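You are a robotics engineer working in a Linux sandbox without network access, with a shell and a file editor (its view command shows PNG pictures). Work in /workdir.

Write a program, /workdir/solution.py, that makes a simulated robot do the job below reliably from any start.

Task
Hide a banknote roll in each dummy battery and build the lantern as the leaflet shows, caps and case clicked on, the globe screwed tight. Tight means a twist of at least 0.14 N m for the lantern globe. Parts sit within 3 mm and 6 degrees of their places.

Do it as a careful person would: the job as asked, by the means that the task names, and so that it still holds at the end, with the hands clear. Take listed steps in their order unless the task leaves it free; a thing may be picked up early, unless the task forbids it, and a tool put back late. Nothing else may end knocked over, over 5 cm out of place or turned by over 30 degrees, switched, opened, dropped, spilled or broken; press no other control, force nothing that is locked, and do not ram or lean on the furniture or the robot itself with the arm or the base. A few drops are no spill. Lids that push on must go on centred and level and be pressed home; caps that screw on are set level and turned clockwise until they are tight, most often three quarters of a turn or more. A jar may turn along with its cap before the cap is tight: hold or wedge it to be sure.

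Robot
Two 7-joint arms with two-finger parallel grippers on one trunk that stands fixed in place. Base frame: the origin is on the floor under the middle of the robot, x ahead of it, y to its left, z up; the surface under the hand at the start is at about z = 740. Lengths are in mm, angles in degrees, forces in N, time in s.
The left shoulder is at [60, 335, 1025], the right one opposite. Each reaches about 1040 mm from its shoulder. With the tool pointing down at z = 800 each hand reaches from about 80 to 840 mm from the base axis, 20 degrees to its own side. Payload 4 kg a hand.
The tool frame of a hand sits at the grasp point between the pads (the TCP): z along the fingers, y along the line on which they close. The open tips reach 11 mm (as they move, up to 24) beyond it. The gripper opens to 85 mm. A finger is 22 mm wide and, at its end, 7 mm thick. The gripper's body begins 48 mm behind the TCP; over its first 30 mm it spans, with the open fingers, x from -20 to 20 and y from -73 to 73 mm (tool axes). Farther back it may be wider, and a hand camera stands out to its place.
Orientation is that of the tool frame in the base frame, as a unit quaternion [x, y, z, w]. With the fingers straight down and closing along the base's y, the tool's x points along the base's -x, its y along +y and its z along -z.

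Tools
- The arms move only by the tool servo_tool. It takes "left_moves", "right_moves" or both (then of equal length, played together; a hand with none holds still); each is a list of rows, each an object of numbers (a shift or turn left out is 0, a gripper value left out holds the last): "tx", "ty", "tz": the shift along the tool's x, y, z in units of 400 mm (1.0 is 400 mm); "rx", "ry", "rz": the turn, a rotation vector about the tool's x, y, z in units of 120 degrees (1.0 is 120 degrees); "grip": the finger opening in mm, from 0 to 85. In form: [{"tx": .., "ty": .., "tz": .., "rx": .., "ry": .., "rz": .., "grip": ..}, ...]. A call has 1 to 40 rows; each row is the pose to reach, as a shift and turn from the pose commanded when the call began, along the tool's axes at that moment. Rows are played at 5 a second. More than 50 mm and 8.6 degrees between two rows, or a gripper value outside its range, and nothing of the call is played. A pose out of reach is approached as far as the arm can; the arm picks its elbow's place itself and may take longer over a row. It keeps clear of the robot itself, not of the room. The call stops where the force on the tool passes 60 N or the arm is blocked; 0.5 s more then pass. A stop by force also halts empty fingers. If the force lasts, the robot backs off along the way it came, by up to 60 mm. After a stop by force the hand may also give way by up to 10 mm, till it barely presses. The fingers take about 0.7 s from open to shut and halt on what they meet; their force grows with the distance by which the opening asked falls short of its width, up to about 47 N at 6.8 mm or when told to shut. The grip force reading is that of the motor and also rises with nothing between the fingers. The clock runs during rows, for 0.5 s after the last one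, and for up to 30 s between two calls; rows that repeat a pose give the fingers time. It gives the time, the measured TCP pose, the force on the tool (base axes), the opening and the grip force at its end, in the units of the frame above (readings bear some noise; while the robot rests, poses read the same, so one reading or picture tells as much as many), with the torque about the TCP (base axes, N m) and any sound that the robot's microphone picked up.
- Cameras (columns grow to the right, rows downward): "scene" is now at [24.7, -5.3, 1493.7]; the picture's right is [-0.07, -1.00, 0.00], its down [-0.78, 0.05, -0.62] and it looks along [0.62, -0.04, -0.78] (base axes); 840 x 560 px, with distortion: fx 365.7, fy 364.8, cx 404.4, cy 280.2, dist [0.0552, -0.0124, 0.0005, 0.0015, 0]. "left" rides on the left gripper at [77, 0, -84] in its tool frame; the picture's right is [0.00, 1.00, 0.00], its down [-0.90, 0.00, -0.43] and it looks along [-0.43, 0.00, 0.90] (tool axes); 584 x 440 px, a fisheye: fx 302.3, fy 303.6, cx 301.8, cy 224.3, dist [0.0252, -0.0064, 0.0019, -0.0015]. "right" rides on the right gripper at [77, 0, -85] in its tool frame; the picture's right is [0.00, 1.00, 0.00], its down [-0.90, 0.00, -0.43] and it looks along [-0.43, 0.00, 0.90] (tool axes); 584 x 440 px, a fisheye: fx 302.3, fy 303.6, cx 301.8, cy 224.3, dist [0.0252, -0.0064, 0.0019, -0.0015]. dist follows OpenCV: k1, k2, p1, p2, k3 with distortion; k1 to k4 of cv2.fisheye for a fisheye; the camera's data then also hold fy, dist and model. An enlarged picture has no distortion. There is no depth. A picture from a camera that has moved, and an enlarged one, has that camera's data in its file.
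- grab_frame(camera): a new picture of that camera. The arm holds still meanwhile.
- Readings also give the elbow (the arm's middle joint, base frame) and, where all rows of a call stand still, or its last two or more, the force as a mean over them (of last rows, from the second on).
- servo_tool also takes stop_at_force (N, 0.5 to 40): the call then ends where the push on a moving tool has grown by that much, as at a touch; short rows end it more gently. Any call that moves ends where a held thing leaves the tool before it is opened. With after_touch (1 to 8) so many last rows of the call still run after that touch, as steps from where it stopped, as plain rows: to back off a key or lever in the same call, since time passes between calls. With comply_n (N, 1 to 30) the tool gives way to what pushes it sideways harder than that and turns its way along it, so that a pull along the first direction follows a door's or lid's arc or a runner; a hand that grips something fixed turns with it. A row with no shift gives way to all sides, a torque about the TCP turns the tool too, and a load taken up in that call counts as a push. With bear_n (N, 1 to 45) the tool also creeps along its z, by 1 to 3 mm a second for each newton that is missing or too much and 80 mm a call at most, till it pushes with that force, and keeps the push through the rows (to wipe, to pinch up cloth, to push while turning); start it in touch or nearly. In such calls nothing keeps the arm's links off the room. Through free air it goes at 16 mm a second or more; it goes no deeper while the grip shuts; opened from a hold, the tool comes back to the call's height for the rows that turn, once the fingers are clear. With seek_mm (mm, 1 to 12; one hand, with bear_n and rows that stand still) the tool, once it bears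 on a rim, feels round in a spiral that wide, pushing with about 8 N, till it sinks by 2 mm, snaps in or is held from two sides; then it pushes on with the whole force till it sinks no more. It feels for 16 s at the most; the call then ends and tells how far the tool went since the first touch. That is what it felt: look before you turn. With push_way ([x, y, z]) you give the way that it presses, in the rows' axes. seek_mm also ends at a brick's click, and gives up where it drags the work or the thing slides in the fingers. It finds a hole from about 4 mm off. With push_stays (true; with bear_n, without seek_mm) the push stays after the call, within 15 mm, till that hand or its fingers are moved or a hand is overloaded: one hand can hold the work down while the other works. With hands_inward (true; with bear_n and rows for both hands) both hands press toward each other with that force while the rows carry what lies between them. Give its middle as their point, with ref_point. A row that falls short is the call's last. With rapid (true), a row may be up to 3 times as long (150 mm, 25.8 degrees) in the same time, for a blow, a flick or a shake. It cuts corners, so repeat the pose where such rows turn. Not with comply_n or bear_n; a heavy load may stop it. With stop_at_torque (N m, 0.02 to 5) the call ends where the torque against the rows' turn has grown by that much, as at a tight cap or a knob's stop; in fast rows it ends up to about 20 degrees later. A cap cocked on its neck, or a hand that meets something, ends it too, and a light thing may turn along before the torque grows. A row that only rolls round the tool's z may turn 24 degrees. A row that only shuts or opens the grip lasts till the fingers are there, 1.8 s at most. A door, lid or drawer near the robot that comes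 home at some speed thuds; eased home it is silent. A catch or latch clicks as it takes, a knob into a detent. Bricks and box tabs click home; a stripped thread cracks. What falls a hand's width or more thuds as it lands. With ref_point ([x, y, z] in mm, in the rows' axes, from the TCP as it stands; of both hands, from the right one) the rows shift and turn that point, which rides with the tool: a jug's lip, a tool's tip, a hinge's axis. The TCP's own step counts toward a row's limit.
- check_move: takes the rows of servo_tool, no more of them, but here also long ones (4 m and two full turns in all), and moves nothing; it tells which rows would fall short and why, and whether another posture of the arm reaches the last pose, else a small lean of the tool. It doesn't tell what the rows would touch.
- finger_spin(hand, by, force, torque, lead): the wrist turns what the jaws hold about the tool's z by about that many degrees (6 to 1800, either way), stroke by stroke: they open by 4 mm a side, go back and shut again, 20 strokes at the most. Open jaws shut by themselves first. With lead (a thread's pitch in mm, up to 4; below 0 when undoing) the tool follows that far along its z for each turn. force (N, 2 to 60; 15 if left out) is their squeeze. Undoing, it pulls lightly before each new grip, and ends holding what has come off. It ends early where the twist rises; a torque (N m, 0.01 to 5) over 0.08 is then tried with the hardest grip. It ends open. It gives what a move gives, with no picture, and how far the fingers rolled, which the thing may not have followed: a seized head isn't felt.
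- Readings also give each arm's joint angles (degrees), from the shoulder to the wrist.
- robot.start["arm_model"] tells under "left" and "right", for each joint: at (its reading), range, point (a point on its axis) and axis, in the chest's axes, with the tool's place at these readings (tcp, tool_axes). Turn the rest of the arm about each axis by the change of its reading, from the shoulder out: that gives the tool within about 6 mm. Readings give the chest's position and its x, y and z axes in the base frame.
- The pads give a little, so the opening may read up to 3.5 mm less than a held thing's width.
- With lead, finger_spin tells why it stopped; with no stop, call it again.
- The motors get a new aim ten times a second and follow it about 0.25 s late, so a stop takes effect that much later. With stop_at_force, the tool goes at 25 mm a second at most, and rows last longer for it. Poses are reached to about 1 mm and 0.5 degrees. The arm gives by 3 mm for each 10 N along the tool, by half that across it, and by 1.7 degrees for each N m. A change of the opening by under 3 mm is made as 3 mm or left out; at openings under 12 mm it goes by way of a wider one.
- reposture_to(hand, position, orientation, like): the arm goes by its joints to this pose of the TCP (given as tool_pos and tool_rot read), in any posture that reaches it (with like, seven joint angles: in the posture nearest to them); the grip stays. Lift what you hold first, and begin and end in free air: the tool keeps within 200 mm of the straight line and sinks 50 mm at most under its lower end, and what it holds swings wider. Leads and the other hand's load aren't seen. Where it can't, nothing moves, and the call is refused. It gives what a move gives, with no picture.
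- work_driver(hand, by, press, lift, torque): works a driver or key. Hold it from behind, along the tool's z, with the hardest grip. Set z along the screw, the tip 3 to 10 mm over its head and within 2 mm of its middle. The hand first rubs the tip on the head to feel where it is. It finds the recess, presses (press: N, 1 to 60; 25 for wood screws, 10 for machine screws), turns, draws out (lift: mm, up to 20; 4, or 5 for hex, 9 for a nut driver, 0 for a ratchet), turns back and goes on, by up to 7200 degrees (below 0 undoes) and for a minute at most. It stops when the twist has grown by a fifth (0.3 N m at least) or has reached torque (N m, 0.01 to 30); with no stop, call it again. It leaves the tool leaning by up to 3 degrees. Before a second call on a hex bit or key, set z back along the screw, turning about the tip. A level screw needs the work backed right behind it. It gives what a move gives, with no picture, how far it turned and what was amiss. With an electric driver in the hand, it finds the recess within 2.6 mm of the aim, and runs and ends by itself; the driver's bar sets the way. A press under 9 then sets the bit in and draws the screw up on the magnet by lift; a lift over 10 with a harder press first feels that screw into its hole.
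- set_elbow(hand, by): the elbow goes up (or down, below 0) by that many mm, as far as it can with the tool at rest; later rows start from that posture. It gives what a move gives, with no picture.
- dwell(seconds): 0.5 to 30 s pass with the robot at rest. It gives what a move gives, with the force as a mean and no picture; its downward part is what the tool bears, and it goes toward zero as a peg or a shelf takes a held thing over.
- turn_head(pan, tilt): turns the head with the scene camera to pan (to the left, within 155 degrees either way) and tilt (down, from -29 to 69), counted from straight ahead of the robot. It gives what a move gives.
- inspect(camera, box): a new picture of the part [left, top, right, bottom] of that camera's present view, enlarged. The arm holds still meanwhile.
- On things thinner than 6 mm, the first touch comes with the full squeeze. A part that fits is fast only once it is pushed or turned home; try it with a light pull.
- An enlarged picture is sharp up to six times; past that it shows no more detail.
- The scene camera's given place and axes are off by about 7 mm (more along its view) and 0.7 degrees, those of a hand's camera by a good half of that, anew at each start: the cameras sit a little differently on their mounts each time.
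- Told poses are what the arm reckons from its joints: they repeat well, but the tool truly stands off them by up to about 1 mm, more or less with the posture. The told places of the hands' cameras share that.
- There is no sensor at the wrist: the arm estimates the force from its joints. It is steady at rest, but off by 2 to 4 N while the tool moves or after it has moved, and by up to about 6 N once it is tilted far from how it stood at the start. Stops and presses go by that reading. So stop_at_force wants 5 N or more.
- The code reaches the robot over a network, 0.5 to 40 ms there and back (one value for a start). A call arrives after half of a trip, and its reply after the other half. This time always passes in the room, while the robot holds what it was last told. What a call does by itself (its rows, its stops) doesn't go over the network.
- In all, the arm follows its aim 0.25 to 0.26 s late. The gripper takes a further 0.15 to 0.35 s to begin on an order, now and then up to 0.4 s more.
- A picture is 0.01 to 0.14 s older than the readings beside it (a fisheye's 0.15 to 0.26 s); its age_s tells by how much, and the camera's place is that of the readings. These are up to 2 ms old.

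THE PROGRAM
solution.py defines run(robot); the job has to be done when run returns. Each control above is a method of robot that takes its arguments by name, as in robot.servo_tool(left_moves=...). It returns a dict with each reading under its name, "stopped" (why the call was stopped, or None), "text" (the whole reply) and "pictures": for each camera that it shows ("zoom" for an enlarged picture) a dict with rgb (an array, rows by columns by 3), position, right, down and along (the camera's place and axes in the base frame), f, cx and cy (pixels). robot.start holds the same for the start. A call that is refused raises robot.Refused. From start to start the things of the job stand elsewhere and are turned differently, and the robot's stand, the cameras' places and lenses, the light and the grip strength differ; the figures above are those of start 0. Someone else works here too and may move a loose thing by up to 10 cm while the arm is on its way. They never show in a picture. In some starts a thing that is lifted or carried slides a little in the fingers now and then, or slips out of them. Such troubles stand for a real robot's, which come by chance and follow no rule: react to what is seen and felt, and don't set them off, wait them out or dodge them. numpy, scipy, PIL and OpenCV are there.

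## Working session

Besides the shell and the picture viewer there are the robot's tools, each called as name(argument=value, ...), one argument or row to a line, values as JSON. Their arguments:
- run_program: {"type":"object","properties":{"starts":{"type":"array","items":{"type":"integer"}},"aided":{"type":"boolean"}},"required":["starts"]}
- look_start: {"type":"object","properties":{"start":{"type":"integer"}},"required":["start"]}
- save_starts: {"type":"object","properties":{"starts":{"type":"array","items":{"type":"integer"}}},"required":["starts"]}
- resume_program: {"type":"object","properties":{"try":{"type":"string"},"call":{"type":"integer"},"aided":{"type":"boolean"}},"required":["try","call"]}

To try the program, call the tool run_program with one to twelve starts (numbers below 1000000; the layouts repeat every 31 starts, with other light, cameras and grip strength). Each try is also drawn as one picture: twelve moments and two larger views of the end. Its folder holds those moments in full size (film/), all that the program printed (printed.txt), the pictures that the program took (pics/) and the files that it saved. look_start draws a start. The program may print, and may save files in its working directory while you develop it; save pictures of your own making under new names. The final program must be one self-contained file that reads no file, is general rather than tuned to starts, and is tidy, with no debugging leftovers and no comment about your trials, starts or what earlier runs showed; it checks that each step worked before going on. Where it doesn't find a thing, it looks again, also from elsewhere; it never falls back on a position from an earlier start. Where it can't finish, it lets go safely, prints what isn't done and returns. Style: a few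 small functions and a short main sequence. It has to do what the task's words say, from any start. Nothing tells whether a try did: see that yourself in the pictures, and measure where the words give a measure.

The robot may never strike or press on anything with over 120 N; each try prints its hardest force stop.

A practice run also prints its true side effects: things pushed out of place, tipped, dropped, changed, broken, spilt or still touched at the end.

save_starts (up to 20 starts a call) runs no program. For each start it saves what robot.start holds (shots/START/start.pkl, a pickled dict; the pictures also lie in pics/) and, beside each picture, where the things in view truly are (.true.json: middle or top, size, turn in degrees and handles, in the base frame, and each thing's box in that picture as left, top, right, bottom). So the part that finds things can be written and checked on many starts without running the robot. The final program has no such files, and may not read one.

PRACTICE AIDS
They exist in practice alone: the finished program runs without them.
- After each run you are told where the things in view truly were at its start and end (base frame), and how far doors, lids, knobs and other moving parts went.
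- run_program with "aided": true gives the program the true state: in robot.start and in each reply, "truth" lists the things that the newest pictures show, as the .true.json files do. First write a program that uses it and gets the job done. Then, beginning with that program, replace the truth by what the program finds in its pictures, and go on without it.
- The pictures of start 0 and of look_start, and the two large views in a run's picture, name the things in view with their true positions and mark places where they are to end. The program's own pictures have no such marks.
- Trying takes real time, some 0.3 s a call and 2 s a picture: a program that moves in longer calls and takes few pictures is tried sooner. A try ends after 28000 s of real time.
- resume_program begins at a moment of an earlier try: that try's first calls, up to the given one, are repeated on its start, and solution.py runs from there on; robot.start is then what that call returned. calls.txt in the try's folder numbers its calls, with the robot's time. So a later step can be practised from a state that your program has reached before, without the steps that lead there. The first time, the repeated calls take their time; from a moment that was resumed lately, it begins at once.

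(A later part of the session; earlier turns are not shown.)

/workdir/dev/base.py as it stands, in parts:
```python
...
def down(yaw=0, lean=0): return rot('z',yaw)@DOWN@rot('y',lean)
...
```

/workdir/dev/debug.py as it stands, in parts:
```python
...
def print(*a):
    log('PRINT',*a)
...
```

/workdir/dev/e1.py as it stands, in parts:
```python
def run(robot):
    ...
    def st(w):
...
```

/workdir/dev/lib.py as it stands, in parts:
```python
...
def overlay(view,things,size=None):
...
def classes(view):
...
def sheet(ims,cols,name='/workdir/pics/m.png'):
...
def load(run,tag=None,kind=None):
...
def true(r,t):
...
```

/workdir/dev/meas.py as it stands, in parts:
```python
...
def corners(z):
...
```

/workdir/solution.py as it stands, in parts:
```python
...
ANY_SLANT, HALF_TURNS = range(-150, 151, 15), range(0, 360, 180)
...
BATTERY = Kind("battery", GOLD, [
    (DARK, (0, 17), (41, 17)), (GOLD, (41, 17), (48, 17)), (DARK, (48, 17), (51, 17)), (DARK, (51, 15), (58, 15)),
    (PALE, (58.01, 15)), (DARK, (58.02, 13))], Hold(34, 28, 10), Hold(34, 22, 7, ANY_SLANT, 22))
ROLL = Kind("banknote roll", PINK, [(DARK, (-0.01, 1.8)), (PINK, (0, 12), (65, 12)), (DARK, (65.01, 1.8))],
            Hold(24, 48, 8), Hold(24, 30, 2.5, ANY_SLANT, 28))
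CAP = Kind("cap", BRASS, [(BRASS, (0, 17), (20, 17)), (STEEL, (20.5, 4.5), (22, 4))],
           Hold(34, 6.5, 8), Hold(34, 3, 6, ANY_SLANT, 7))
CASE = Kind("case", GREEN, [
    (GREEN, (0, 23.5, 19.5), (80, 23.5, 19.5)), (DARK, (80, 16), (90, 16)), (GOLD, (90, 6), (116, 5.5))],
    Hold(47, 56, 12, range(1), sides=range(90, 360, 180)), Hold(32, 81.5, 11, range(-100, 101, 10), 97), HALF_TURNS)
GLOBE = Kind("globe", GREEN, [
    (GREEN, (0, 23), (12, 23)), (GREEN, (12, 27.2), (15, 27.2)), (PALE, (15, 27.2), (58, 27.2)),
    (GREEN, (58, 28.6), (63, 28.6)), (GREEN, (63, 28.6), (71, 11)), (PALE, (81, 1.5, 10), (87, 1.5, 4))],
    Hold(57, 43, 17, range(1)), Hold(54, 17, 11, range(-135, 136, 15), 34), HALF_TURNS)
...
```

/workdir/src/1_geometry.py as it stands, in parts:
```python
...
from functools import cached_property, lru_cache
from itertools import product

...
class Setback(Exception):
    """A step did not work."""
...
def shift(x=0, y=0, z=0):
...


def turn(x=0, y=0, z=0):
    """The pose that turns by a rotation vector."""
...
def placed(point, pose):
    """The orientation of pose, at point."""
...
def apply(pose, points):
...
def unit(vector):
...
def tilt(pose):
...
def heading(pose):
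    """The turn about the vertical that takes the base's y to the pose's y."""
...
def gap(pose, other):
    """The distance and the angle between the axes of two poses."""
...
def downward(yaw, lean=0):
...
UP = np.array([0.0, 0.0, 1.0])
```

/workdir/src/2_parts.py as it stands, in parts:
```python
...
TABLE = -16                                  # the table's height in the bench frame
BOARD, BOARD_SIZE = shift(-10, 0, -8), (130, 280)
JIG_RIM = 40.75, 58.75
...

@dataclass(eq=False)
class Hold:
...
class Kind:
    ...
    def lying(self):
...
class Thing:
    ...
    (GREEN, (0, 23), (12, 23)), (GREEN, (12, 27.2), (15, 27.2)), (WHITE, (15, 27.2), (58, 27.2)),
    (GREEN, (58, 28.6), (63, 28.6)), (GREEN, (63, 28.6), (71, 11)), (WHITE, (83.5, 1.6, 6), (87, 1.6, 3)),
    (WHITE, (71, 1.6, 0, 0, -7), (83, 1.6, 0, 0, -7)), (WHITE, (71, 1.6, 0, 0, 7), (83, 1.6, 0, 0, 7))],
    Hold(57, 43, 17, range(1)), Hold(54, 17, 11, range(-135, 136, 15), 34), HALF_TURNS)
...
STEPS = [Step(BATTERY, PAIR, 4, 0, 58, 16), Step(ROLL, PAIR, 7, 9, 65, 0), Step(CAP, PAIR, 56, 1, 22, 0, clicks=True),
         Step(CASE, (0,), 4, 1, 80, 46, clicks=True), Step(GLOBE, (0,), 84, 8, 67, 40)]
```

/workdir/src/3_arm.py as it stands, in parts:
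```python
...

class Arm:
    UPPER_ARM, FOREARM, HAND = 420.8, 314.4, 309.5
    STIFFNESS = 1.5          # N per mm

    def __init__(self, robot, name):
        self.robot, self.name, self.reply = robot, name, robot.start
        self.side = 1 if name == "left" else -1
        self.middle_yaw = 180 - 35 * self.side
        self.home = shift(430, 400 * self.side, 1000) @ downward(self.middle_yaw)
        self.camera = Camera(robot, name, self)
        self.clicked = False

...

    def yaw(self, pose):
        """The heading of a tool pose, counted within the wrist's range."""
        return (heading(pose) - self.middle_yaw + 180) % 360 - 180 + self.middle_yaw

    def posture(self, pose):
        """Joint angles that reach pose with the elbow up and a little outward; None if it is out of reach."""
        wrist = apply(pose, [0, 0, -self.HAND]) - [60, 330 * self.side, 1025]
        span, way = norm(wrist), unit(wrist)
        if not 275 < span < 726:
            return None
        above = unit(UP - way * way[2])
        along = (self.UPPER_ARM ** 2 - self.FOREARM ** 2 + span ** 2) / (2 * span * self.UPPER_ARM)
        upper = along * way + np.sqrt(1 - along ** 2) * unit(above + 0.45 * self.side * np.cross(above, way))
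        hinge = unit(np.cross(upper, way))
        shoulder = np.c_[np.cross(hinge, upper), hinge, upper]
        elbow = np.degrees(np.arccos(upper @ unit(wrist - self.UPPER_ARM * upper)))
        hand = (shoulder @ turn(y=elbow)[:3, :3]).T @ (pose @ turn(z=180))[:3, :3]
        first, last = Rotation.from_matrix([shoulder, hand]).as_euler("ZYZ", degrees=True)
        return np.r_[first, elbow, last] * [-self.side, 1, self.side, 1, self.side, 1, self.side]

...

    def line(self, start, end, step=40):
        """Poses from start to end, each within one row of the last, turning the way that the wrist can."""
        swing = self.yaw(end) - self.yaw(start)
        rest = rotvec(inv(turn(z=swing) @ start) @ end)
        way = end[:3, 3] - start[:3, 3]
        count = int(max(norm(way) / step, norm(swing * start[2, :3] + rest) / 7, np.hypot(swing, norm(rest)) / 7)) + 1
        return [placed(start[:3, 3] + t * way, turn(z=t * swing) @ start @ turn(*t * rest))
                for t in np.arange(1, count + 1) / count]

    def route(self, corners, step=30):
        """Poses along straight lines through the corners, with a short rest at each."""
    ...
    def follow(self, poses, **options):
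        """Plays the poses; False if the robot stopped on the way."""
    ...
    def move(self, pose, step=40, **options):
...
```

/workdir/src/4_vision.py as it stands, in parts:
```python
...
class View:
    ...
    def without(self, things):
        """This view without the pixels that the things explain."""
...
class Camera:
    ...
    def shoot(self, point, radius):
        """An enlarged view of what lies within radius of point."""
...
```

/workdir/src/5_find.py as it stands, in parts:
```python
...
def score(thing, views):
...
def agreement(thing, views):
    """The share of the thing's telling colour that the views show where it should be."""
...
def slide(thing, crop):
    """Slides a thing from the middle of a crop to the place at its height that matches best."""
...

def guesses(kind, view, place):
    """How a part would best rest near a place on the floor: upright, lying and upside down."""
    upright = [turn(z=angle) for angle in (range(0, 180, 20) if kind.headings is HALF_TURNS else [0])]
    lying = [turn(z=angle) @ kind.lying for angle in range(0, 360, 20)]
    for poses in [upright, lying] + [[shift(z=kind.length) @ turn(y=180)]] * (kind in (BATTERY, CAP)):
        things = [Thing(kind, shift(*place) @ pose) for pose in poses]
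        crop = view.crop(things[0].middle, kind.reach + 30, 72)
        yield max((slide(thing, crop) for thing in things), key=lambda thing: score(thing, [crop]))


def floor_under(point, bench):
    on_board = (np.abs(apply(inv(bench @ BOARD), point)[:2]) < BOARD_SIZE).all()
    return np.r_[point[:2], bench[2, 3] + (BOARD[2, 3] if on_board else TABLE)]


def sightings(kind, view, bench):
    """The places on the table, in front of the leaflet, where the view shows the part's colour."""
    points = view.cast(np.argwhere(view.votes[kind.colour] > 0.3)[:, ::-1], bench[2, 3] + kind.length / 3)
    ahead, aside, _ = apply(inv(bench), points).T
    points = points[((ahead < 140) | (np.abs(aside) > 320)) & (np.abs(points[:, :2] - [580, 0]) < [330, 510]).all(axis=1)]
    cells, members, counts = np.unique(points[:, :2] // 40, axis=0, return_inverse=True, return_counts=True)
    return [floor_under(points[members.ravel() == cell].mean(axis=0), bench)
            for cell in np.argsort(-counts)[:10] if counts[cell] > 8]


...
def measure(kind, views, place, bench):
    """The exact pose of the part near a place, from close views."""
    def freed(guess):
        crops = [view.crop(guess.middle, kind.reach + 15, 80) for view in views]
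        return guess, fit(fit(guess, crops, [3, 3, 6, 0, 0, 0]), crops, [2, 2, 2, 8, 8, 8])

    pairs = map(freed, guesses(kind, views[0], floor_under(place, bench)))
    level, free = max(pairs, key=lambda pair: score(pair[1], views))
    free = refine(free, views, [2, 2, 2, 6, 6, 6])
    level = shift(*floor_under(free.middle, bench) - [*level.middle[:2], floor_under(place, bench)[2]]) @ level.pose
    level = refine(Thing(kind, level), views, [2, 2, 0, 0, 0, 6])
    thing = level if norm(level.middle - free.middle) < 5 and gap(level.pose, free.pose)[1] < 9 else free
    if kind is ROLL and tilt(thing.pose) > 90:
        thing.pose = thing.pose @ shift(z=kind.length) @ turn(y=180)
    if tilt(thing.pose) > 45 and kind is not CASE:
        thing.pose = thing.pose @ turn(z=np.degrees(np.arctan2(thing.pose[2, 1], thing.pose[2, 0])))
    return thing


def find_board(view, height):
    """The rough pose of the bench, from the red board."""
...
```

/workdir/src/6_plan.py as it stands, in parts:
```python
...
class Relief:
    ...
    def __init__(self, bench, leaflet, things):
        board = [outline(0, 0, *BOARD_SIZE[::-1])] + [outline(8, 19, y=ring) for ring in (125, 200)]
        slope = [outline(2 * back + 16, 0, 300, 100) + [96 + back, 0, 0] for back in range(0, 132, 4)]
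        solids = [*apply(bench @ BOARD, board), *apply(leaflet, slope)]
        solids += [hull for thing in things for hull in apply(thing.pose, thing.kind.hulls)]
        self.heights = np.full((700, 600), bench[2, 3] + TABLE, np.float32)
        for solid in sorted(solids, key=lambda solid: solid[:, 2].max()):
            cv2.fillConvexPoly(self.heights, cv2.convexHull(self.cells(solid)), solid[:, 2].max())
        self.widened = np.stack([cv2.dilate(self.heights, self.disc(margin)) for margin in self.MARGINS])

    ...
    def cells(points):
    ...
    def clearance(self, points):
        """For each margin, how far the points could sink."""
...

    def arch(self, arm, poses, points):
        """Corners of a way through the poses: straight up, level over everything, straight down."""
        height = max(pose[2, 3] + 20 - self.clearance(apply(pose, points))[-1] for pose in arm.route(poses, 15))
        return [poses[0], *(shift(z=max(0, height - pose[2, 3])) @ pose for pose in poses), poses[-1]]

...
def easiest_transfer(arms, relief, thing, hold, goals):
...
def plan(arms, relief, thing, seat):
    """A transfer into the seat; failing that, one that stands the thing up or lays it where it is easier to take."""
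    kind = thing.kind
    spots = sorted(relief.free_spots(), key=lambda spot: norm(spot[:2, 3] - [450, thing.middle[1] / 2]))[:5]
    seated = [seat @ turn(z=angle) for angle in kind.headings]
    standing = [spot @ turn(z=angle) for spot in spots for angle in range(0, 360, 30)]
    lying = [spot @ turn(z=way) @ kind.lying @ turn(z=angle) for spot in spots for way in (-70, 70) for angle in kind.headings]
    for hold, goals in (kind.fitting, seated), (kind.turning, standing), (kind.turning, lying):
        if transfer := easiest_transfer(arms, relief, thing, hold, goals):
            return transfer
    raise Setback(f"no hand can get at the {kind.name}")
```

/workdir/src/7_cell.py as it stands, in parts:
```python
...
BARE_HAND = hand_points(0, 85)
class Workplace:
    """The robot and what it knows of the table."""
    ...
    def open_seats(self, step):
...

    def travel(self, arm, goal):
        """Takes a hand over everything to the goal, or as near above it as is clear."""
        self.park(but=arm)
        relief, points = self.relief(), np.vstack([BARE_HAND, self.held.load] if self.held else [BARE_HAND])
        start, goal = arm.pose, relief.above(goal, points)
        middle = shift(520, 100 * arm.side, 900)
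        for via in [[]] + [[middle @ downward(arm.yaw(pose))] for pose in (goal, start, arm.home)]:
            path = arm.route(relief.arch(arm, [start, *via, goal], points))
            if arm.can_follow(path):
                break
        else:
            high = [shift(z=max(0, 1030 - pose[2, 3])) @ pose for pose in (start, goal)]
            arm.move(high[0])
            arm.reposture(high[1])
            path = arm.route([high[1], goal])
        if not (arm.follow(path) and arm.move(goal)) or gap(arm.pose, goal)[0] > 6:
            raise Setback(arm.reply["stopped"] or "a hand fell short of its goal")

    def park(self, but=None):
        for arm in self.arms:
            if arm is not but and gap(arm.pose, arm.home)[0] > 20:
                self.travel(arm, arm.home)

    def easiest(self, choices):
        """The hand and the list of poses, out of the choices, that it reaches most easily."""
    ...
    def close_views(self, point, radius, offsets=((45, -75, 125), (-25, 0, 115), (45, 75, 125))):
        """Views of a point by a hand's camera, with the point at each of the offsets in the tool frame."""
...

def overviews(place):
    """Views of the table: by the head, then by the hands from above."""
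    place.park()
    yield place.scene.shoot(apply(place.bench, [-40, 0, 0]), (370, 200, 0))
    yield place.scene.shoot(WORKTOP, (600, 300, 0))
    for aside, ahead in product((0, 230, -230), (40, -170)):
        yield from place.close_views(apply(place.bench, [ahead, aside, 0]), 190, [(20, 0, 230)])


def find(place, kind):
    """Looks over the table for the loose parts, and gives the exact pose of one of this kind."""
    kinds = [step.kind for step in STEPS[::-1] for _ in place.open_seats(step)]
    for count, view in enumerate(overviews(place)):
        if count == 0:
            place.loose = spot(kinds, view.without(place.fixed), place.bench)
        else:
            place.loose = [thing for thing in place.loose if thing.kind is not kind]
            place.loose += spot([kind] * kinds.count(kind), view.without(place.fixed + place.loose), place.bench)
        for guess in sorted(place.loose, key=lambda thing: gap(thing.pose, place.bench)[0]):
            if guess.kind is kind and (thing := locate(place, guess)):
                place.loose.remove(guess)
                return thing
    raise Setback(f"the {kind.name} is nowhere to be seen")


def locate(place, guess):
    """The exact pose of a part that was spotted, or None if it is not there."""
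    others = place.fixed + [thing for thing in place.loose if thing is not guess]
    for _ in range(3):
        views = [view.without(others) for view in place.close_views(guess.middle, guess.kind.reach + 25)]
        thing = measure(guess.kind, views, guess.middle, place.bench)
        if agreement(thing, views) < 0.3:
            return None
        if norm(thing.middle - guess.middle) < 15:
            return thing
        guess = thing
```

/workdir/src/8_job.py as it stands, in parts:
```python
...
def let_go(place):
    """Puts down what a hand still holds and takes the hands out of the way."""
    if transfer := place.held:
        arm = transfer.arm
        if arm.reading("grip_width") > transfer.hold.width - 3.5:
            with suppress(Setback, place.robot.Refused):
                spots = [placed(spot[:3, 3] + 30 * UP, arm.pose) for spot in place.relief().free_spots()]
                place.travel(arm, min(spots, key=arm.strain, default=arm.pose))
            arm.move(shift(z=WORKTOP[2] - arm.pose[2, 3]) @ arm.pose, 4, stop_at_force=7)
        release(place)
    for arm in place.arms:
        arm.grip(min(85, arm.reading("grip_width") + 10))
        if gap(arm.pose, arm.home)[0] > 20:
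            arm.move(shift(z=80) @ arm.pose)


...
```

```bash
cd /workdir && python3 - <<'E'
import re
def sub(f,a,b):
    s=open(f).read(); assert s.count(a)==1,(f,a,s.count(a)); open(f,'w').write(s.replace(a,b))
f='src/3_arm.py'
s=open(f).read()
i=s.index('    def posture'); j=s.index('    def line')
s=s[:i]+'''    def joint_places(self, pose):
        """Where elbow and wrist are for a tool pose, with the elbow up and a little outward."""
        wrist = apply(pose, [0, 0, -self.HAND])
        span, way = norm(wrist - self.shoulder), unit(wrist - self.shoulder)
        above = unit(UP - way * way[2])
        along = min(1, (self.UPPER_ARM ** 2 - self.FOREARM ** 2 + span ** 2) / (2 * span * self.UPPER_ARM))
        upper = along * way + np.sqrt(1 - along ** 2) * unit(above + SWIVEL * self.side * np.cross(above, way))
        return np.array([self.shoulder + self.UPPER_ARM * upper, wrist])

    def posture(self, pose):
        """The joint angles for a tool pose."""
        elbow, wrist = self.joint_places(pose)
        upper, fore = unit(elbow - self.shoulder), unit(wrist - elbow)
        hinge = unit(np.cross(upper, fore))
        shoulder = np.c_[np.cross(hinge, upper), hinge, upper]
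        hand = np.c_[np.cross(hinge, fore), hinge, fore].T @ (pose @ turn(z=180))[:3, :3]
        first, last = Rotation.from_matrix([shoulder, hand]).as_euler("ZYZ", degrees=True)
        return np.r_[first, np.degrees(np.arccos(upper @ fore)), last] * [-self.side, 1, self.side, 1, self.side, 1, self.side]

    def strain(self, pose):
        """About 0 for an easy pose, 1 or more near the joints' ends, infinite beyond them."""
        if not 275 < norm(apply(pose, [0, 0, -self.HAND]) - self.shoulder) < 731:
            return np.inf
        joints = np.r_[self.posture(pose)[3:], self.yaw(pose)]
        used = np.abs(joints - [75, 0, 62, 0, self.middle_yaw]) / [68, 140, 52, 166, 165]
        return np.inf if used.max() > 1 else np.sum(used ** 4)

'''+s[j:]
s=s.replace("        self.middle_yaw = 180 - 35 * self.side\n","        self.shoulder = np.array([60, 335 * self.side, 1025])\n        self.middle_yaw = 180 - 35 * self.side\n")
s=s.replace("class Arm:","SWIVEL = 0.3\n\n\nclass Arm:").replace("shift(430, 400 * self.side, 1000)","shift(430, 330 * self.side, 1120)")
open(f,'w').write(s)
f='src/6_plan.py'
s=open(f).read()
i=s.index('    def arch'); j=s.index('@dataclass')
s=s[:i]+'''    def arch(self, arm, corners, points):
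        """A way through the corners: straight up, on over everything, straight down."""
        poses = corners[:1] + arm.route(corners, 24)
        needs = np.array([max(0, 20 - self.clearance(apply(pose, points))[-1]) for pose in poses])
        rows = np.arange(len(poses))
        poses = [shift(z=np.max(needs - 15 * (np.abs(rows - row) - 1).clip(0))) @ pose for row, pose in enumerate(poses)]
        return arm.route([corners[0], poses[0]]) + poses + arm.route([poses[-1], poses[-1], corners[-1]])

    def free_spots(self, near):
        """Level places with room around them, in front of the jig; the nearest first."""
        disc = self.disc(60)
        level = cv2.dilate(self.heights, disc) == cv2.erode(self.heights, disc)
        places = apply(self.bench, list(product(range(-220, 1, 20), range(-260, 261, 20), [0])))
        spots = [shift(*place[:2], self.heights[row, column])
                 for place, (column, row) in zip(places, self.cells(places)) if level[row, column]]
        chosen = []
        for spot in sorted(spots, key=lambda spot: norm(spot[:3, 3] - near)):
            chosen += [spot] * all(gap(spot, other)[0] > 75 for other in chosen)
        return chosen

    def strain(self, arm, pose):
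        """The arm's strain; infinite also where its elbow or wrist would come near the wall."""
        return arm.strain(pose) if apply(inv(self.bench), arm.joint_places(pose))[:, 1].max() < WALL - 125 else np.inf

    def cost(self, arm, pose, points):
        """How awkward it is to bring a hand down to a pose; infinite if it cannot be done."""
        gaps = self.clearance(apply(pose, points))
        if gaps[0] < 1:
            return np.inf
        strain = (self.strain(arm, pose) + self.strain(arm, shift(z=max(0, 30 - gaps[-1])) @ pose)) / 2
        crossing = max(0, -arm.side * apply(pose, [0, 0, -arm.HAND])[1] / 200)
        return (gaps[1:] < 1) @ [1.5, 0.5, 0.1] + crossing ** 2 + 2 * (1 + pose[2, 2] + pose[2, 1] ** 2) + strain


'''+s[j:]
s=s.replace("        self.heights = np.full(","        self.bench = bench\n        self.heights = np.full(")
s=s.replace("sorted(relief.free_spots(), key=lambda spot: norm(spot[:2, 3] - [450, thing.middle[1] / 2]))[:5]","relief.free_spots((thing.middle + seat[:3, 3]) / 2)[:5]")
open(f,'w').write(s)
sub('src/2_parts.py',"BOARD, BOARD_SIZE","WALL = 635                                   # on the left, in the bench frame\nBOARD, BOARD_SIZE")
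f='src/7_cell.py'
s=open(f).read()
i=s.index('    def travel'); j=s.index('    def park')
s=s[:i]+'''    def ways(self, arm, start, goal):
        """Ways over everything to the goal, or as near above it as is clear; the easiest first."""
        relief, points = self.relief(), np.vstack([BARE_HAND, self.held.load] if self.held else [BARE_HAND])
        goal = relief.above(goal, points)
        middle = np.r_[520, 100 * arm.side, (start + goal)[2, 3] / 2]
        halts = [placed(middle, pose) for pose in (start, downward(arm.yaw(start)), downward(arm.yaw(goal)), goal)]
        doubtful = []
        for via in [], halts[:1], halts[3:], halts[1:2], halts[2:3], halts[1:3], halts:
            way = relief.arch(arm, [start, *via, goal], points)
            if all(relief.strain(arm, pose) < np.inf for pose in way[::2]):
                yield way
            else:
                doubtful.append(way)

    def travel(self, arm, goal):
        self.park(but=arm)
        way = next(filter(arm.can_follow, self.ways(arm, arm.pose, goal)), None)
        if not way:
            raise Setback("a hand has no way to its goal")
        if not (arm.follow(way) and arm.move(way[-1])) or gap(arm.pose, way[-1])[0] > 6:
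            raise Setback(arm.reply["stopped"] or "a hand fell short of its goal")

'''+s[j:]
open(f,'w').write(s)
E
cat > dev/sim.py <<'E'
exec(open('/workdir/dev/lib.py').read())
from multiprocessing import Pool
cv2.setNumThreads(1)
Camera.__init__=lambda *a:None
class R: start=None
def world(b):
    p=Workplace(R()); p.bench=shift(*b,756); p.leaflet=p.bench@shift(150,0,TABLE); return p
def one(a):
    b,k,x,y,h,mode=a; p=world(b); st=STEPS[k]; kind=st.kind
    p.built=[Thing(s.kind,q) for s in STEPS[:k] for q in p.open_seats(s)]
    pose=shift(*floor_under(apply(p.bench,[x,y,0]),p.bench))@turn(z=h)@[np.eye(4),kind.lying,shift(z=kind.length)@turn(y=180),shift(z=43-kind.radius)@kind.lying@turn(z=90)][mode]
    t=Thing(kind,pose)
    if p.relief().clearance(apply(pose,kind.hulls).reshape(-1,3))[0]<-.1: return ' '
    seat=shift(z=st.loose)@p.open_seats(st)[0]
    offs=((45,-75,125),(-25,0,115),(45,75,125))
    for n in range(1,5):
        p.loose=[t]
        try: va,vp=p.easiest([[shift(*t.middle)@downward(yaw,lean)@inv(shift(*o)) for o in offs] for yaw in range(0,360,30) for lean in(-25,0,15,35)])
        except Setback: return 'V'
        if next(p.ways(va,va.home,vp[0]),None) is None: return 'v'
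        p.loose=[]
        try: T=plan(p.arms,p.relief(),t,seat)
        except Setback: return 'N' if n==1 else 'n'
        p.loose=[t]; A=T.arm
        if next(p.ways(A,vp[-1] if va is A else A.home,t.pose@T.grip),None) is None: return 'a'
        p.loose=[]; p.held=T
        if next(p.ways(A,t.pose@T.grip,T.goal@T.grip),None) is None: return 'c'
        p.held=None; t=Thing(kind,T.goal); p.loose=[t]
        if next(p.ways(A,T.goal@T.grip,A.home),None) is None: return 'h'
        if T.hold is kind.fitting: return str(n)
    return 'L'
if __name__=='__main__':
    k=int(sys.argv[1]); mode=int(sys.argv[2]); H=range(0,360,45) if mode in(1,3) else range(0,180,60) if k==3 else [0]
    P=Pool(2)
    for b in eval(sys.argv[3]):
        print(b)
        for x in(90,20,-120,-330):
            r=P.map(one,[(b,k,x,y,h+7,mode) for y in(400,150,-130,-280,-480) for h in H]); n=len(H)
            print('%5d'%x,'|'.join(''.join(r[i:i+n]) for i in range(0,len(r),n)))
E
time python3 dev/sim.py 3 1 "[(658,50),(608,-100)]"
```

```text
(658, 50)
   90 32222322|322   2N|432   23|        |22322222
   20 22222222|2 2     |33222 23|        |33322223
 -120 22222222|23222322|32232223|        |a222222a
 -330 22242222|22222222|2a222a22|22222222|3332a233
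(608, -100)
   90 22222222|222   22|222   22|        |22222222
   20 22222222|2 2     |22222 22|        |22222222
 -120 22322222|22222222|22222222|        |22222222
 -330 22222222|22222222|22222222|22222222|22222222
real	6m48.142s
user	12m33.099s
sys	0m12.587s
```

```bash
cd /workdir && cat > /tmp/s.py <<'E'
exec(open('/workdir/dev/sim.py').read().split("if __name__")[0])
_p=plan
def plan(*a):
    r=_p(*a); print('   ',r.arm.name,'slant %.0f'%(180-tilt(r.grip)),'yaw %.0f>%.0f'%(r.arm.yaw(r.thing.pose@r.grip),r.arm.yaw(r.goal@r.grip)),'%.1f'%r.cost,r.goal[:3,3],'tilt %.0f'%tilt(r.goal),r.goal[:3,2]); return r
for a in [((658,50),3,90,-130,7,1),((658,-50),3,59,-124,-17,1),((658,50),3,85,-114,53,1),((658,-100),3,86,-123,-57,1),((658,-50),3,75,-127,-64,1),((658,50),3,20,-130,7,1)]:
    t=time.time(); print(a,one(a),time.time()-t)
E
python3 /tmp/s.py; python3 - <<'E'
exec(open('/workdir/dev/sim.py').read().split("if __name__")[0])
import cProfile,pstats
cProfile.run("one(((658,50),3,20,-130,7,1))",'/tmp/p'); pstats.Stats('/tmp/p').sort_stats('cumtime').print_stats('src',12)
E
```

```text
    right slant 100 yaw 367>290 4.4 [418.16  44.5  763.5 ] tilt 90 [ 0.34 -0.94  0.  ]
    right slant 50 yaw 110>270 1.7 [658. -90. 748.] tilt 0 [0. 0. 1.]
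    right slant 0 yaw 210>210 0.0 [578. -70. 748.] tilt 0 [0. 0. 1.]
    left slant 0 yaw 180>90 0.8 [658.  50. 761.] tilt 0 [0. 0. 1.]
((658, 50), 3, 90, -130, 7, 1) 4 12.190134763717651
    right slant 90 yaw 163>255 3.6 [ 658. -270.  748.] tilt 0 [0. 0. 1.]
    right slant 0 yaw 150>270 0.7 [658. -50. 761.] tilt 0 [0. 0. 1.]
((658, -50), 3, 59, -124, -17, 1) 2 2.581742286682129
    left slant 90 yaw 233>75 3.9 [438. -10. 740.] tilt 0 [0. 0. 1.]
    left slant 0 yaw 180>90 0.7 [658.  50. 761.] tilt 0 [0. 0. 1.]
((658, 50), 3, 85, -114, 53, 1) 2 2.691861867904663
    right slant 80 yaw 303>105 2.6 [ 438. -160.  740.] tilt 0 [0. 0. 1.]
    right slant 0 yaw 180>270 0.8 [ 658. -100.  761.] tilt 0 [0. 0. 1.]
((658, -100), 3, 86, -123, -57, 1) 2 2.0090465545654297
    right slant 70 yaw 296>135 2.3 [ 438. -110.  740.] tilt 0 [0. 0. 1.]
    right slant 0 yaw 210>270 0.7 [658. -50. 761.] tilt 0 [0. 0. 1.]
((658, -50), 3, 75, -127, -64, 1) 2 2.878034830093384
    right slant 90 yaw 187>270 2.8 [658. -90. 748.] tilt 0 [0. 0. 1.]
    right slant 0 yaw 210>210 0.0 [578. -70. 748.] tilt 0 [0. 0. 1.]
    left slant 0 yaw 180>90 0.8 [658.  50. 761.] tilt 0 [0. 0. 1.]
((658, 50), 3, 20, -130, 7, 1) 3 6.891033172607422
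Sun Jan  3 07:57:45 2027    /tmp/p

         7516176 function calls (7516165 primitive calls) in 9.046 seconds

   Ordered by: cumulative time
   List reduced from 224 to 57 due to restriction <'src'>
   List reduced from 57 to 12 due to restriction <12>

   ncalls  tottime  percall  cumtime  percall filename:lineno(function)
     7224    0.083    0.000    7.650    0.001 /workdir/src/6_plan.py:77(cost)
        3    0.001    0.000    7.174    2.391 /workdir/src/6_plan.py:118(plan)
        5    0.024    0.005    6.814    1.363 /workdir/src/6_plan.py:110(easiest_transfer)
    10868    0.041    0.000    5.747    0.001 /workdir/src/6_plan.py:73(strain)
    10868    0.125    0.000    4.381    0.000 /workdir/src/3_arm.py:53(strain)
     8997    0.624    0.000    3.968    0.000 /workdir/src/3_arm.py:43(posture)
     8406    0.750    0.000    1.902    0.000 /workdir/src/6_plan.py:44(clearance)
    19865    0.294    0.000    1.689    0.000 /workdir/src/3_arm.py:34(joint_places)
        3    0.000    0.000    1.245    0.415 /workdir/src/7_cell.py:55(easiest)
     1152    0.002    0.000    1.175    0.001 /workdir/src/7_cell.py:58(<genexpr>)
     9604    0.321    0.000    0.562    0.000 /workdir/src/6_plan.py:36(cells)
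       24    0.001    0.000    0.502    0.021 /workdir/src/7_cell.py:28(ways)
```

```bash
cd /workdir && cat >> dev/lib.py <<'E'
E
cat > dev/ed.py <<'E'
def sub(f,a,b):
    import glob; f=glob.glob(f'/workdir/src/{f}*')[0] if isinstance(f,int) else f
    s=open(f).read(); assert s.count(a)==1,(f,a,s.count(a)); open(f,'w').write(s.replace(a,b))
def between(f,a,b,new):
    import glob; f=glob.glob(f'/workdir/src/{f}*')[0] if isinstance(f,int) else f
    s=open(f).read(); i=s.index(a); j=s.index(b,i+1) if b else len(s); open(f,'w').write(s[:i]+new+s[j:])
E
python3 - <<'E'
exec(open('dev/ed.py').read())
between(3,'    def yaw','    def joint_places','''    def yaw(self, pose):
        """The heading of a tool pose, counted within the wrist's range."""
        ahead, aside, _ = apply(pose, [0, 0, -self.HAND]) - self.shoulder
        middle = 180 + np.degrees(np.arctan2(aside, ahead)) - 7 * self.side
        return (heading(pose) - middle + 180) % 360 - 180 + middle

''')
sub(3,'''        joints = np.r_[self.posture(pose)[3:], self.yaw(pose)]
        used = np.abs(joints - [75, 0, 62, 0, self.middle_yaw]) / [68, 140, 52, 166, 165]
''','''        used = np.abs(self.posture(pose)[3:] - [75, 0, 62, 0]) / [68, 140, 52, 168]
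''')
between(6,'    spots = relief.free','    standing','''    seated = [seat @ turn(z=angle) for angle in kind.headings]
    spots = list(islice((spot for spot in relief.free_spots((thing.middle + seat[:3, 3]) / 2)
                         if easiest_transfer(arms, relief, Thing(kind, spot), kind.fitting, seated)), 5))
''')
sub(1,'import product','import islice, product')
between(7,'        doubtful = []','    def travel','''        doubtful = []
        for via in [], halts[:1], halts[3:], halts[1:2], halts[2:3], halts[1:3], halts:
            way = relief.arch(arm, [start, *via, goal], points)
            if all(relief.wall_gap(arm, pose) > 100 for pose in way[::2]):
                if all(arm.strain(pose) < np.inf for pose in way[::2]):
                    yield way
                else:
                    doubtful.append(way)
        yield from doubtful

''')
between(6,'    def strain','    def cost','''    def wall_gap(self, arm, pose):
        return WALL - apply(inv(self.bench), arm.joint_places(pose))[:, 1].max()

''')
sub(6,"if gaps[0] < 1:","if gaps[0] < 1 or self.wall_gap(arm, pose) < 125:")
sub(6,"(self.strain(arm, pose) + self.strain(arm, shift(z=max(0, 30 - gaps[-1])) @ pose)) / 2","(arm.strain(pose) + arm.strain(shift(z=max(0, 30 - gaps[-1])) @ pose)) / 2")
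between(5,'def guesses','def floor_under','''def guesses(kind, view, place):
    """How a part would best rest near a place on the floor: upright, lying either way, and upside down."""
    def best(poses):
        things = [Thing(kind, shift(*place) @ pose) for pose in poses]
        crop = view.crop(things[0].middle, kind.reach + 30, 72)
        return max((slide(thing, crop) for thing in things), key=lambda thing: score(thing, [crop]))

    yield best(turn(z=angle) for angle in (range(0, 180, 20) if kind.headings is HALF_TURNS else [0]))
    yield (lying := best(turn(z=angle) @ kind.lying for angle in range(0, 360, 20)))
    yield best(turn(z=heading(lying.pose) + angle) @ kind.lying for angle in (160, 180, 200))
    if kind in (BATTERY, CAP):
        yield best([shift(z=kind.length) @ turn(y=180)])


''')
between(5,'    ahead, aside, _ = apply(inv(bench)','    cells, members','''    ahead, aside, _ = apply(inv(bench), points).T
    points = points[(-440 < ahead) & (ahead < np.where(np.abs(aside) < 320, 150, 300)) & (np.abs(aside) < WALL)]
''')
between(7,'def overviews','def locate','''def overviews(place):
    """Pairs of views of the table: by the head, then by the hands from above."""
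    place.park()
    yield (place.scene.shoot(apply(place.bench, middle), size)
           for middle, size in [((-40, 0, 0), (370, 200, 0)), ((-80, 0, 0), (WALL, 330, 0))])
    for aside in 0, -230, 230, -430:
        yield (place.close_views(apply(place.bench, [ahead, aside, 0]), 190, [(20, 0, 230)])[0] for ahead in (40, -210))


def find(place, kind):
    """Looks over the table for the loose parts, and gives the exact pose of one of this kind."""
    place.loose, mistakes = [], []
    for views in overviews(place):
        while place.missing() and (view := next(views, None)):
            place.loose += spot(place.missing(), view.without(place.fixed + place.loose + mistakes), place.bench)
        for guess in sorted(place.loose, key=lambda thing: gap(thing.pose, place.bench)[0]):
            if guess.kind is kind:
                thing = locate(place, guess)
                place.loose.remove(guess)
                if thing:
                    place.loose = [other for other in place.loose if norm(other.middle - thing.middle) > kind.radius + 12]
                    return thing
                mistakes.append(guess)
    raise Setback(f"the {kind.name} is nowhere to be seen")


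''')
sub(7,'    def ways','''    def missing(self):
        """The kinds of the parts that are neither fitted nor spotted, those first that are hardest to mistake."""
        known = [thing.kind for thing in self.built + self.loose]
        counts = {step.kind: len(step.places) - known.count(step.kind) for step in STEPS}
        return [kind for kind in (CASE, GLOBE, ROLL, CAP, BATTERY) for _ in range(counts[kind])]

    def ways''')
sub(8,"place.relief().free_spots()]","place.relief().free_spots(arm.pose[:3, 3])]")
E
cat > /tmp/g.py <<'E'
exec(open('/workdir/dev/lib.py').read())
from multiprocessing import Pool
cv2.setNumThreads(1)
R=[];seen=set()
for r in load(sys.argv[1],'measure',sys.argv[2]):
    q=true(r,r['T'][0])
    if q is None or norm(q['centre']-r['place'])>40: continue
    k=(r['run'],tuple(np.round(np.array(q['centre'])/3)))
    if k not in seen: seen.add(k); R.append(r)
def one(r):
    V=views(r); t=measure(r['T'][0].kind,V,r['place'],r['bench']); q=true(r,t)
    return '%s %s tilt %.0f/%d h %.0f/%d %.2f'%(r['run'][-7:],(t.middle-q['centre']).round(1),tilt(t.pose),q['tilt'],heading(t.pose),(q['yaw']-90+180)%360-180,agreement(t,V)),overlay(V[0].crop(t.middle,t.kind.reach+10,220),[t])
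O=Pool(2).map(one,R)
for o in O: print(o[0])
sheet([o[1] for o in O],6)
E
python3 /tmp/g.py '019*' globe
```

```text
_start0 [-0.7 -0.6  0.8] tilt 90/88 h -77/-88 0.84
_start0 [-1.3 -0.4  0.7] tilt 0/0 h 1/-81 0.93
_start3 [-0.6 -1.1  0.4] tilt 90/88 h -58/-69 0.87
_start3 [-0.4 -0.7  0.4] tilt 90/88 h 139/140 0.88
_start3 [-0.9 -0.3  0.3] tilt 0/0 h 0/-61 0.93
_start4 [-0.1  0.4  0.9] tilt 90/88 h -69/-70 0.90
_start4 [-0.3  0.2  0.8] tilt 0/0 h 11/-109 0.92
_start5 [ 0.2 -1.8 -1.8] tilt 101/102 h 19/49 0.94
_start5 [-0.3  0.5 -0.3] tilt 0/0 h -41/-41 0.96
_start7 [-0.8  0.7  2.1] tilt 90/85 h 163/1 0.84
_start7 [-0.4  0.9  1. ] tilt 0/0 h 11/-167 0.96
```

View /workdir/pics/m.png

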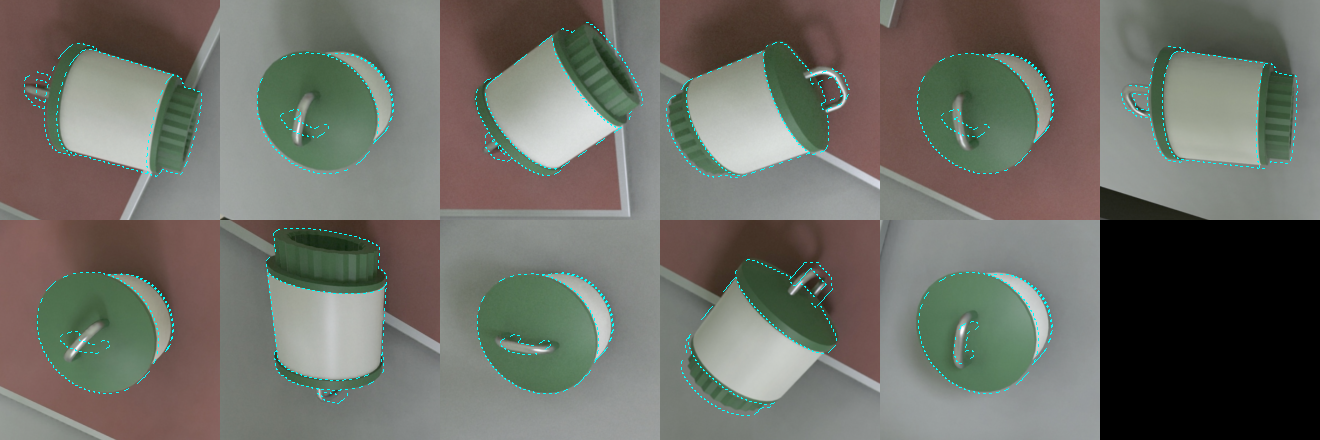

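```bash
cd /workdir && python3 - <<'E'
exec(open('dev/ed.py').read())
sub(5,'''    if tilt(thing.pose) > 45 and kind is not CASE:
        thing.pose = thing.pose @ turn(z=np.degrees(np.arctan2(thing.pose[2, 1], thing.pose[2, 0])))
    return thing
''','''    if tilt(thing.pose) > 45 and kind is not CASE:
        thing.pose = thing.pose @ turn(z=np.degrees(np.arctan2(thing.pose[2, 1], thing.pose[2, 0])))
    elif kind is GLOBE:
        return max((Thing(kind, thing.pose @ turn(z=angle)) for angle in range(0, 180, 3)), key=lambda t: score(t, views))
    return thing
''')
sub(2,"(WHITE, (83.5, 1.6, 6), (87, 1.6, 3))","(WHITE, (83, 1.8, 6), (87, 1.8, 1))")
sub(2,"(WHITE, (71, 1.6, 0, 0, -7), (83, 1.6, 0, 0, -7)), (WHITE, (71, 1.6, 0, 0, 7), (83, 1.6, 0, 0, 7))","(WHITE, (71, 1.8, 0, 0, -9), (83, 1.8, 0, 0, -7)), (WHITE, (71, 1.8, 0, 0, 9), (83, 1.8, 0, 0, 7))")
E
python3 /tmp/g.py '019*' globe | grep "tilt 0/"; python3 /tmp/g.py '0[12]*' case | sed 's/_start//' | paste - - | cut -c1-130
```

```text
_start0 [-1.1 -0.3  0.7] tilt 0/0 h -7/-81 0.93
_start3 [-0.9 -0.4  0.3] tilt 0/0 h -3/-61 0.93
_start4 [-0.1  0.   0.8] tilt 0/0 h 71/-109 0.95
_start5 [-0.3  0.6 -0.3] tilt 0/0 h -45/-41 0.96
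_start7 [-0.4  0.9  1. ] tilt 0/0 h 13/-167 0.96
0 [-0.1 -0.2  0.2] tilt 90/90 h -127/53 0.91	0 [-1.  -1.2  0.7] tilt 90/90 h -126/53 0.91
0 [-0.9 -0.4 -0.3] tilt 90/90 h -126/54 0.89	0 [-0.1 -0.4  0.2] tilt 0/0 h 30/-150 0.81
1 [-0.6  0.9  0.6] tilt 90/90 h 163/-17 0.75	2 [-0.5  0.3  0.7] tilt 90/90 h 93/-86 0.88
2 [-0.5 -0.1  0.7] tilt 90/90 h 94/-86 0.88	2 [ 0.6 -0.6  0.2] tilt 0/0 h -30/149 0.82
2 [-0.8 -0.3  0.2] tilt 0/0 h -61/119 0.84	2 [ 0.7 -0.  -0.3] tilt 90/90 h -55/-55 0.76
2 [-0.9  1.1  0.2] tilt 0/0 h 58/58 0.67	2 [-0.1 -0.   0.2] tilt 0/0 h -72/108 0.85
3 [-1.   0.6  0.3] tilt 90/90 h 72/-108 0.90	3 [ 0.   0.2 -0.2] tilt 0/0 h -30/150 0.73
3 [-0.1 -0.6 -0.2] tilt 0/0 h -29/150 0.84	4 [0.4 1.3 0.8] tilt 90/90 h 66/-113 0.90
4 [-0.3  0.1  0.3] tilt 0/0 h -31/150 0.93	5 [-0.4 -1.3 -0.3] tilt 90/90 h 96/-84 0.89
5 [ 0.2 -0.5 -0.8] tilt 0/0 h -30/150 0.71	5 [ 0.6 -1.5 -0.8] tilt 0/0 h -29/150 0.83
6 [-0.6  1.1 -0.4] tilt 90/90 h -158/22 0.87	6 [-0.9 -0.2 -0.9] tilt 0/0 h -90/90 0.75
6 [-0.6 -1.1 -1.4] tilt 90/90 h -44/-45 0.78	6 [-0.4 -0.2 -0.9] tilt 0/0 h 30/30 0.79
6 [-0.2  0.2 -1.4] tilt 90/90 h 25/25 0.78	7 [0.2 0.2 1. ] tilt 90/90 h 25/-155 0.92
7 [-0.2  1.2  0.5] tilt 0/0 h -60/120 0.93	
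```

```bash
cd /workdir && cat > /tmp/h.py <<'E'
exec(open('/workdir/dev/lib.py').read())
ims=[]
for run in '019_start0','019_start3':
  for r in load(run,'measure','globe'):
    q=true(r,r['T'][0])
    if q and q['tilt']==0:
        V=views(r); t=measure(GLOBE,V,r['place'],r['bench']); print(q['centre'],r['place'],q['yaw'],heading(t.pose))
        print([int(score(Thing(GLOBE,t.pose@turn(z=a)),V)/100) for a in range(0,180,15)])
        ims+=[overlay(v.crop(t.middle,50,200),[t]) for v in V]+[classes(v.crop(t.middle,50,200)) for v in V]; break
sheet(ims,6)
E
python3 /tmp/h.py
```

```text
[378.0, -81.0, 783.0] [377.   -81.99 783.69] 9.0 100.3466452145333
[1046, 1025, 993, 971, 958, 954, 955, 957, 965, 977, 999, 1027]
[561.0, -238.0, 791.0] [ 561.89 -240.87  791.27] 29.0 118.14069296644112
[944, 922, 895, 879, 870, 866, 865, 869, 877, 887, 903, 925]
```

View /workdir/pics/m.png

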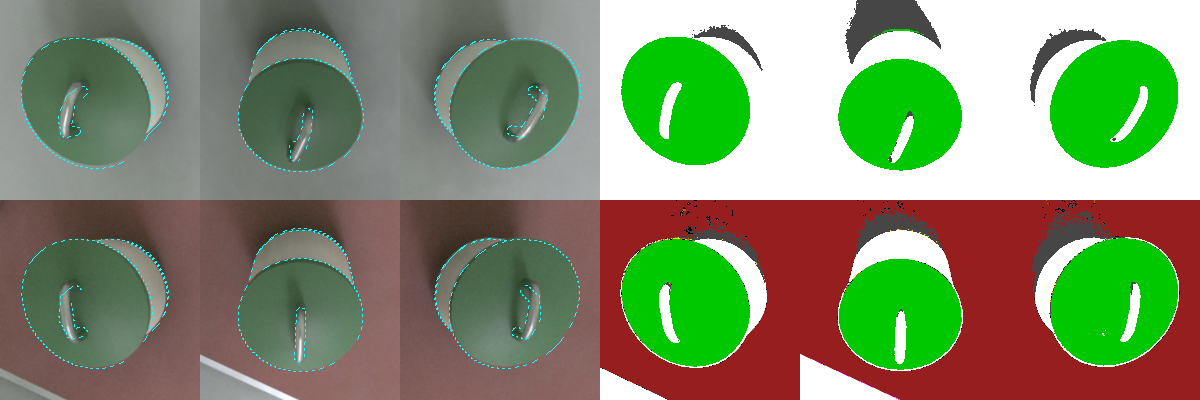

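```bash
cd /workdir && sed -i 's/def one(r):/def one(i):\n    r=R[i]/; s/map(one,R)/map(one,range(len(R)))/' /tmp/g.py && cp /tmp/g.py dev/tm.py && sed -i 's/(WHITE, (71, 1.8/(WHITE, (75, 1.8/g' src/2_parts.py && python3 - <<'E'
import glob,re
import numpy as np
for f in sorted(glob.glob('runs/019*/log.txt')):
    L=open(f).read().split('\n'); kind=None; n=0
    for i,l in enumerate(L):
        if ' measure' in l: kind=l.split()[2]
        m=re.search(r'TRUE \[(.*)\] (\d+)',l)
        if m:
            n+=1; d=np.array(m[1].split(),float)
            if np.linalg.norm(d)>2.2 or int(m[2])>1:
                print(f[9:15],n,kind,l[14:]); 
                for q in L[i+1:i+5]:
                    print('        ',q[5:150])
                    if 'lower' in q: break
E
```

```text
start0 5 cap  [-2.7  0.   4. ] rot 1.1 0.97 TRUE [-0.6  0.2  2.7] 3
            #249 servo_tool 10
           lower True [ 0.8 -0.6  2.6] [1.4, 1.1, 6.0] 33.70
start0 9 globe  [-5.  -0.   5.7] rot 1.6 0.75 TRUE [-1.4 -0.5  1.2] 2
           lower True [ 0.3 -0.3 -0.1] [-0.2, -0.1, 4.2] 53.60
start1 4 banknote  [1.2 0.  5.7] rot 11.5 0.66 TRUE [ 4.8 -0.2 -1.2] 10
            #206 servo_tool 10
            #208 servo_tool 15 the right tool went since the first touch: [2.1, -4.5, -47.2] stopped in row 10 (right hand): it sank and bears again, or i
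           lower True [-0.2 -4.3 -3.1] [-0.7, 0.1, 1.4] 24.00
start2 9 case  [-2.9 -0.   9.1] rot 0.6 0.98 TRUE [ 0.7 -0.2  4.9] 1
            #426 servo_tool 10
            #428 servo_tool 15 the right tool went since the first touch: [2.1, -1.8, 0.1]
           lower False [ 1.1 -1.1  5.3] [-7.2, 5.4, 4.5] 46.90
start2 10 case  [-2.7  0.   9.3] rot 2.9 0.98 TRUE [ 0.1 -0.1  4.5] 1
            #435 servo_tool 10
            #437 servo_tool 15 the right tool went since the first touch: [0.2, -3.0, -20.4] stopped in row 10 (right hand): it sank and bears again, or i
           lower False [ 0.1 -1.4  5.6] [-3.2, -1.1, 2.4] 46.90
start2 11 servo_tool  [-2.6  0.   9. ] rot 2.5 0.99 TRUE [0.6 0.5 4.5] 1
            #444 servo_tool 10
            #446 servo_tool 15 the right tool went since the first touch: [0.0, 0.2, -0.1]
           lower False [-0.2  0.1  4.8] [-2.1, -3.5, 3.8] 46.90
start3 6 cap  [-3.2  0.   4.3] rot 4.6 0.97 TRUE [-0.4 -1.1  0.7] 3
           lower True [ 1.  -0.2  1.3] [0.1, 2.9, 2.1] 33.90
start3 10 globe  [-3.7 -0.   6.6] rot -9.2 0.87 TRUE [-8.9  0.7 12.6] 178
            #547 servo_tool 10
            #549 servo_tool 15 the right tool went since the first touch: [2.6, 5.2, -0.3]
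           lower False [ 2.5  4.8 13.8] [-5.2, -1.2, 6.2] 53.20
start3 11 globe  [-2.8 -0.   6.2] rot -9.2 0.85 TRUE [-9.2 -0.2 11.9] 176
            #556 servo_tool 10
            #558 servo_tool 15 the right tool went since the first touch: [-5.2, 2.2, -0.3]
           lower False [-5.4  2.5 13.4] [-2.9, -3.6, 3.5] 52.80
start3 12 globe  [-1.5  0.  11.4] rot 8.3 0.86 TRUE [-9.  -0.1 11.6] 174
            #565 servo_tool 10
            #567 servo_tool 15 the right tool went since the first touch: [2.1, 5.2, -0.6]
           lower False [ 1.4  5.4 12.8] [-4.8, 0.0, 5.1] 52.80
start3 13 globe  [ 1.2 -0.   0.4] rot 0.0 0.93 TRUE [ 2.5  0.7 -0.4] 1
           lower True [ 0.2 -0.2 -1.6] [-2.4, -1.9, 5.8] 53.90
start4 9 globe  [-0.7 -0.   2.2] rot 1.1 0.95 TRUE [0.8 0.1 1.6] 2
           lower True [0.  0.2 0.5] [-0.8, -4.7, -0.4] 52.90
start5 6 cap  [-0.3  0.   3.2] rot 1.5 0.97 TRUE [ 2.  -1.1  0.2] 2
            #294 servo_tool 10
           lower True [1.3 0.5 1.8] [-1.4, -0.4, 6.0] 33.60
start5 10 globe  [-0.9 -0.   3.9] rot 3.3 0.78 TRUE [ 1.1 -0.1  0.3] 2
            #447 servo_tool 10
           lower True [ 0.1 -0.3  2.2] [1.7, 0.1, 3.1] 52.80
start5 11 globe  [0.5 0.  1.3] rot 1.1 0.93 TRUE [ 2.3 -1.1 -0.6] 1
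           lower True [0.5 0.  0.3] [-1.4, -0.3, -0.1] 56.40
start6 4 banknote  [-1.4  0.   2. ] rot -1.5 0.49 TRUE [0.9 0.1 0.1] 179
            #238 servo_tool 10
           lower True [ 0.6 -0.7  1.7] [-0.2, 1.3, 4.0] 24.10
start6 5 banknote  [-1.  -0.   1.8] rot -0.7 0.80 TRUE [-0.2  1.  -1.5] 180
           lower True [ 0.9  0.3 -1.9] [-1.4, -0.6, 4.2] 24.10
start6 6 cap  [-2.  -0.   2.9] rot 0.4 0.97 TRUE [-0.5 -0.1  2.4] 3
            #313 servo_tool 10
           lower True [ 0.5 -0.2  2.6] [-0.4, 1.1, 7.5] 34.00
start7 6 cap  [-1.8 -0.   0.6] rot -0.1 0.96 TRUE [0.6 0.7 0.6] 2
           lower True [ 0.6 -0.3  0.7] [-2.3, 2.0, -0.4] 33.90
start7 9 globe  [ 1.8 -0.   0.4] rot -1.1 0.96 TRUE [2.2 0.8 1.9] 4
           lower True [-0.1 -0.4 -0.3] [0.9, -1.5, 2.2] 52.50
```

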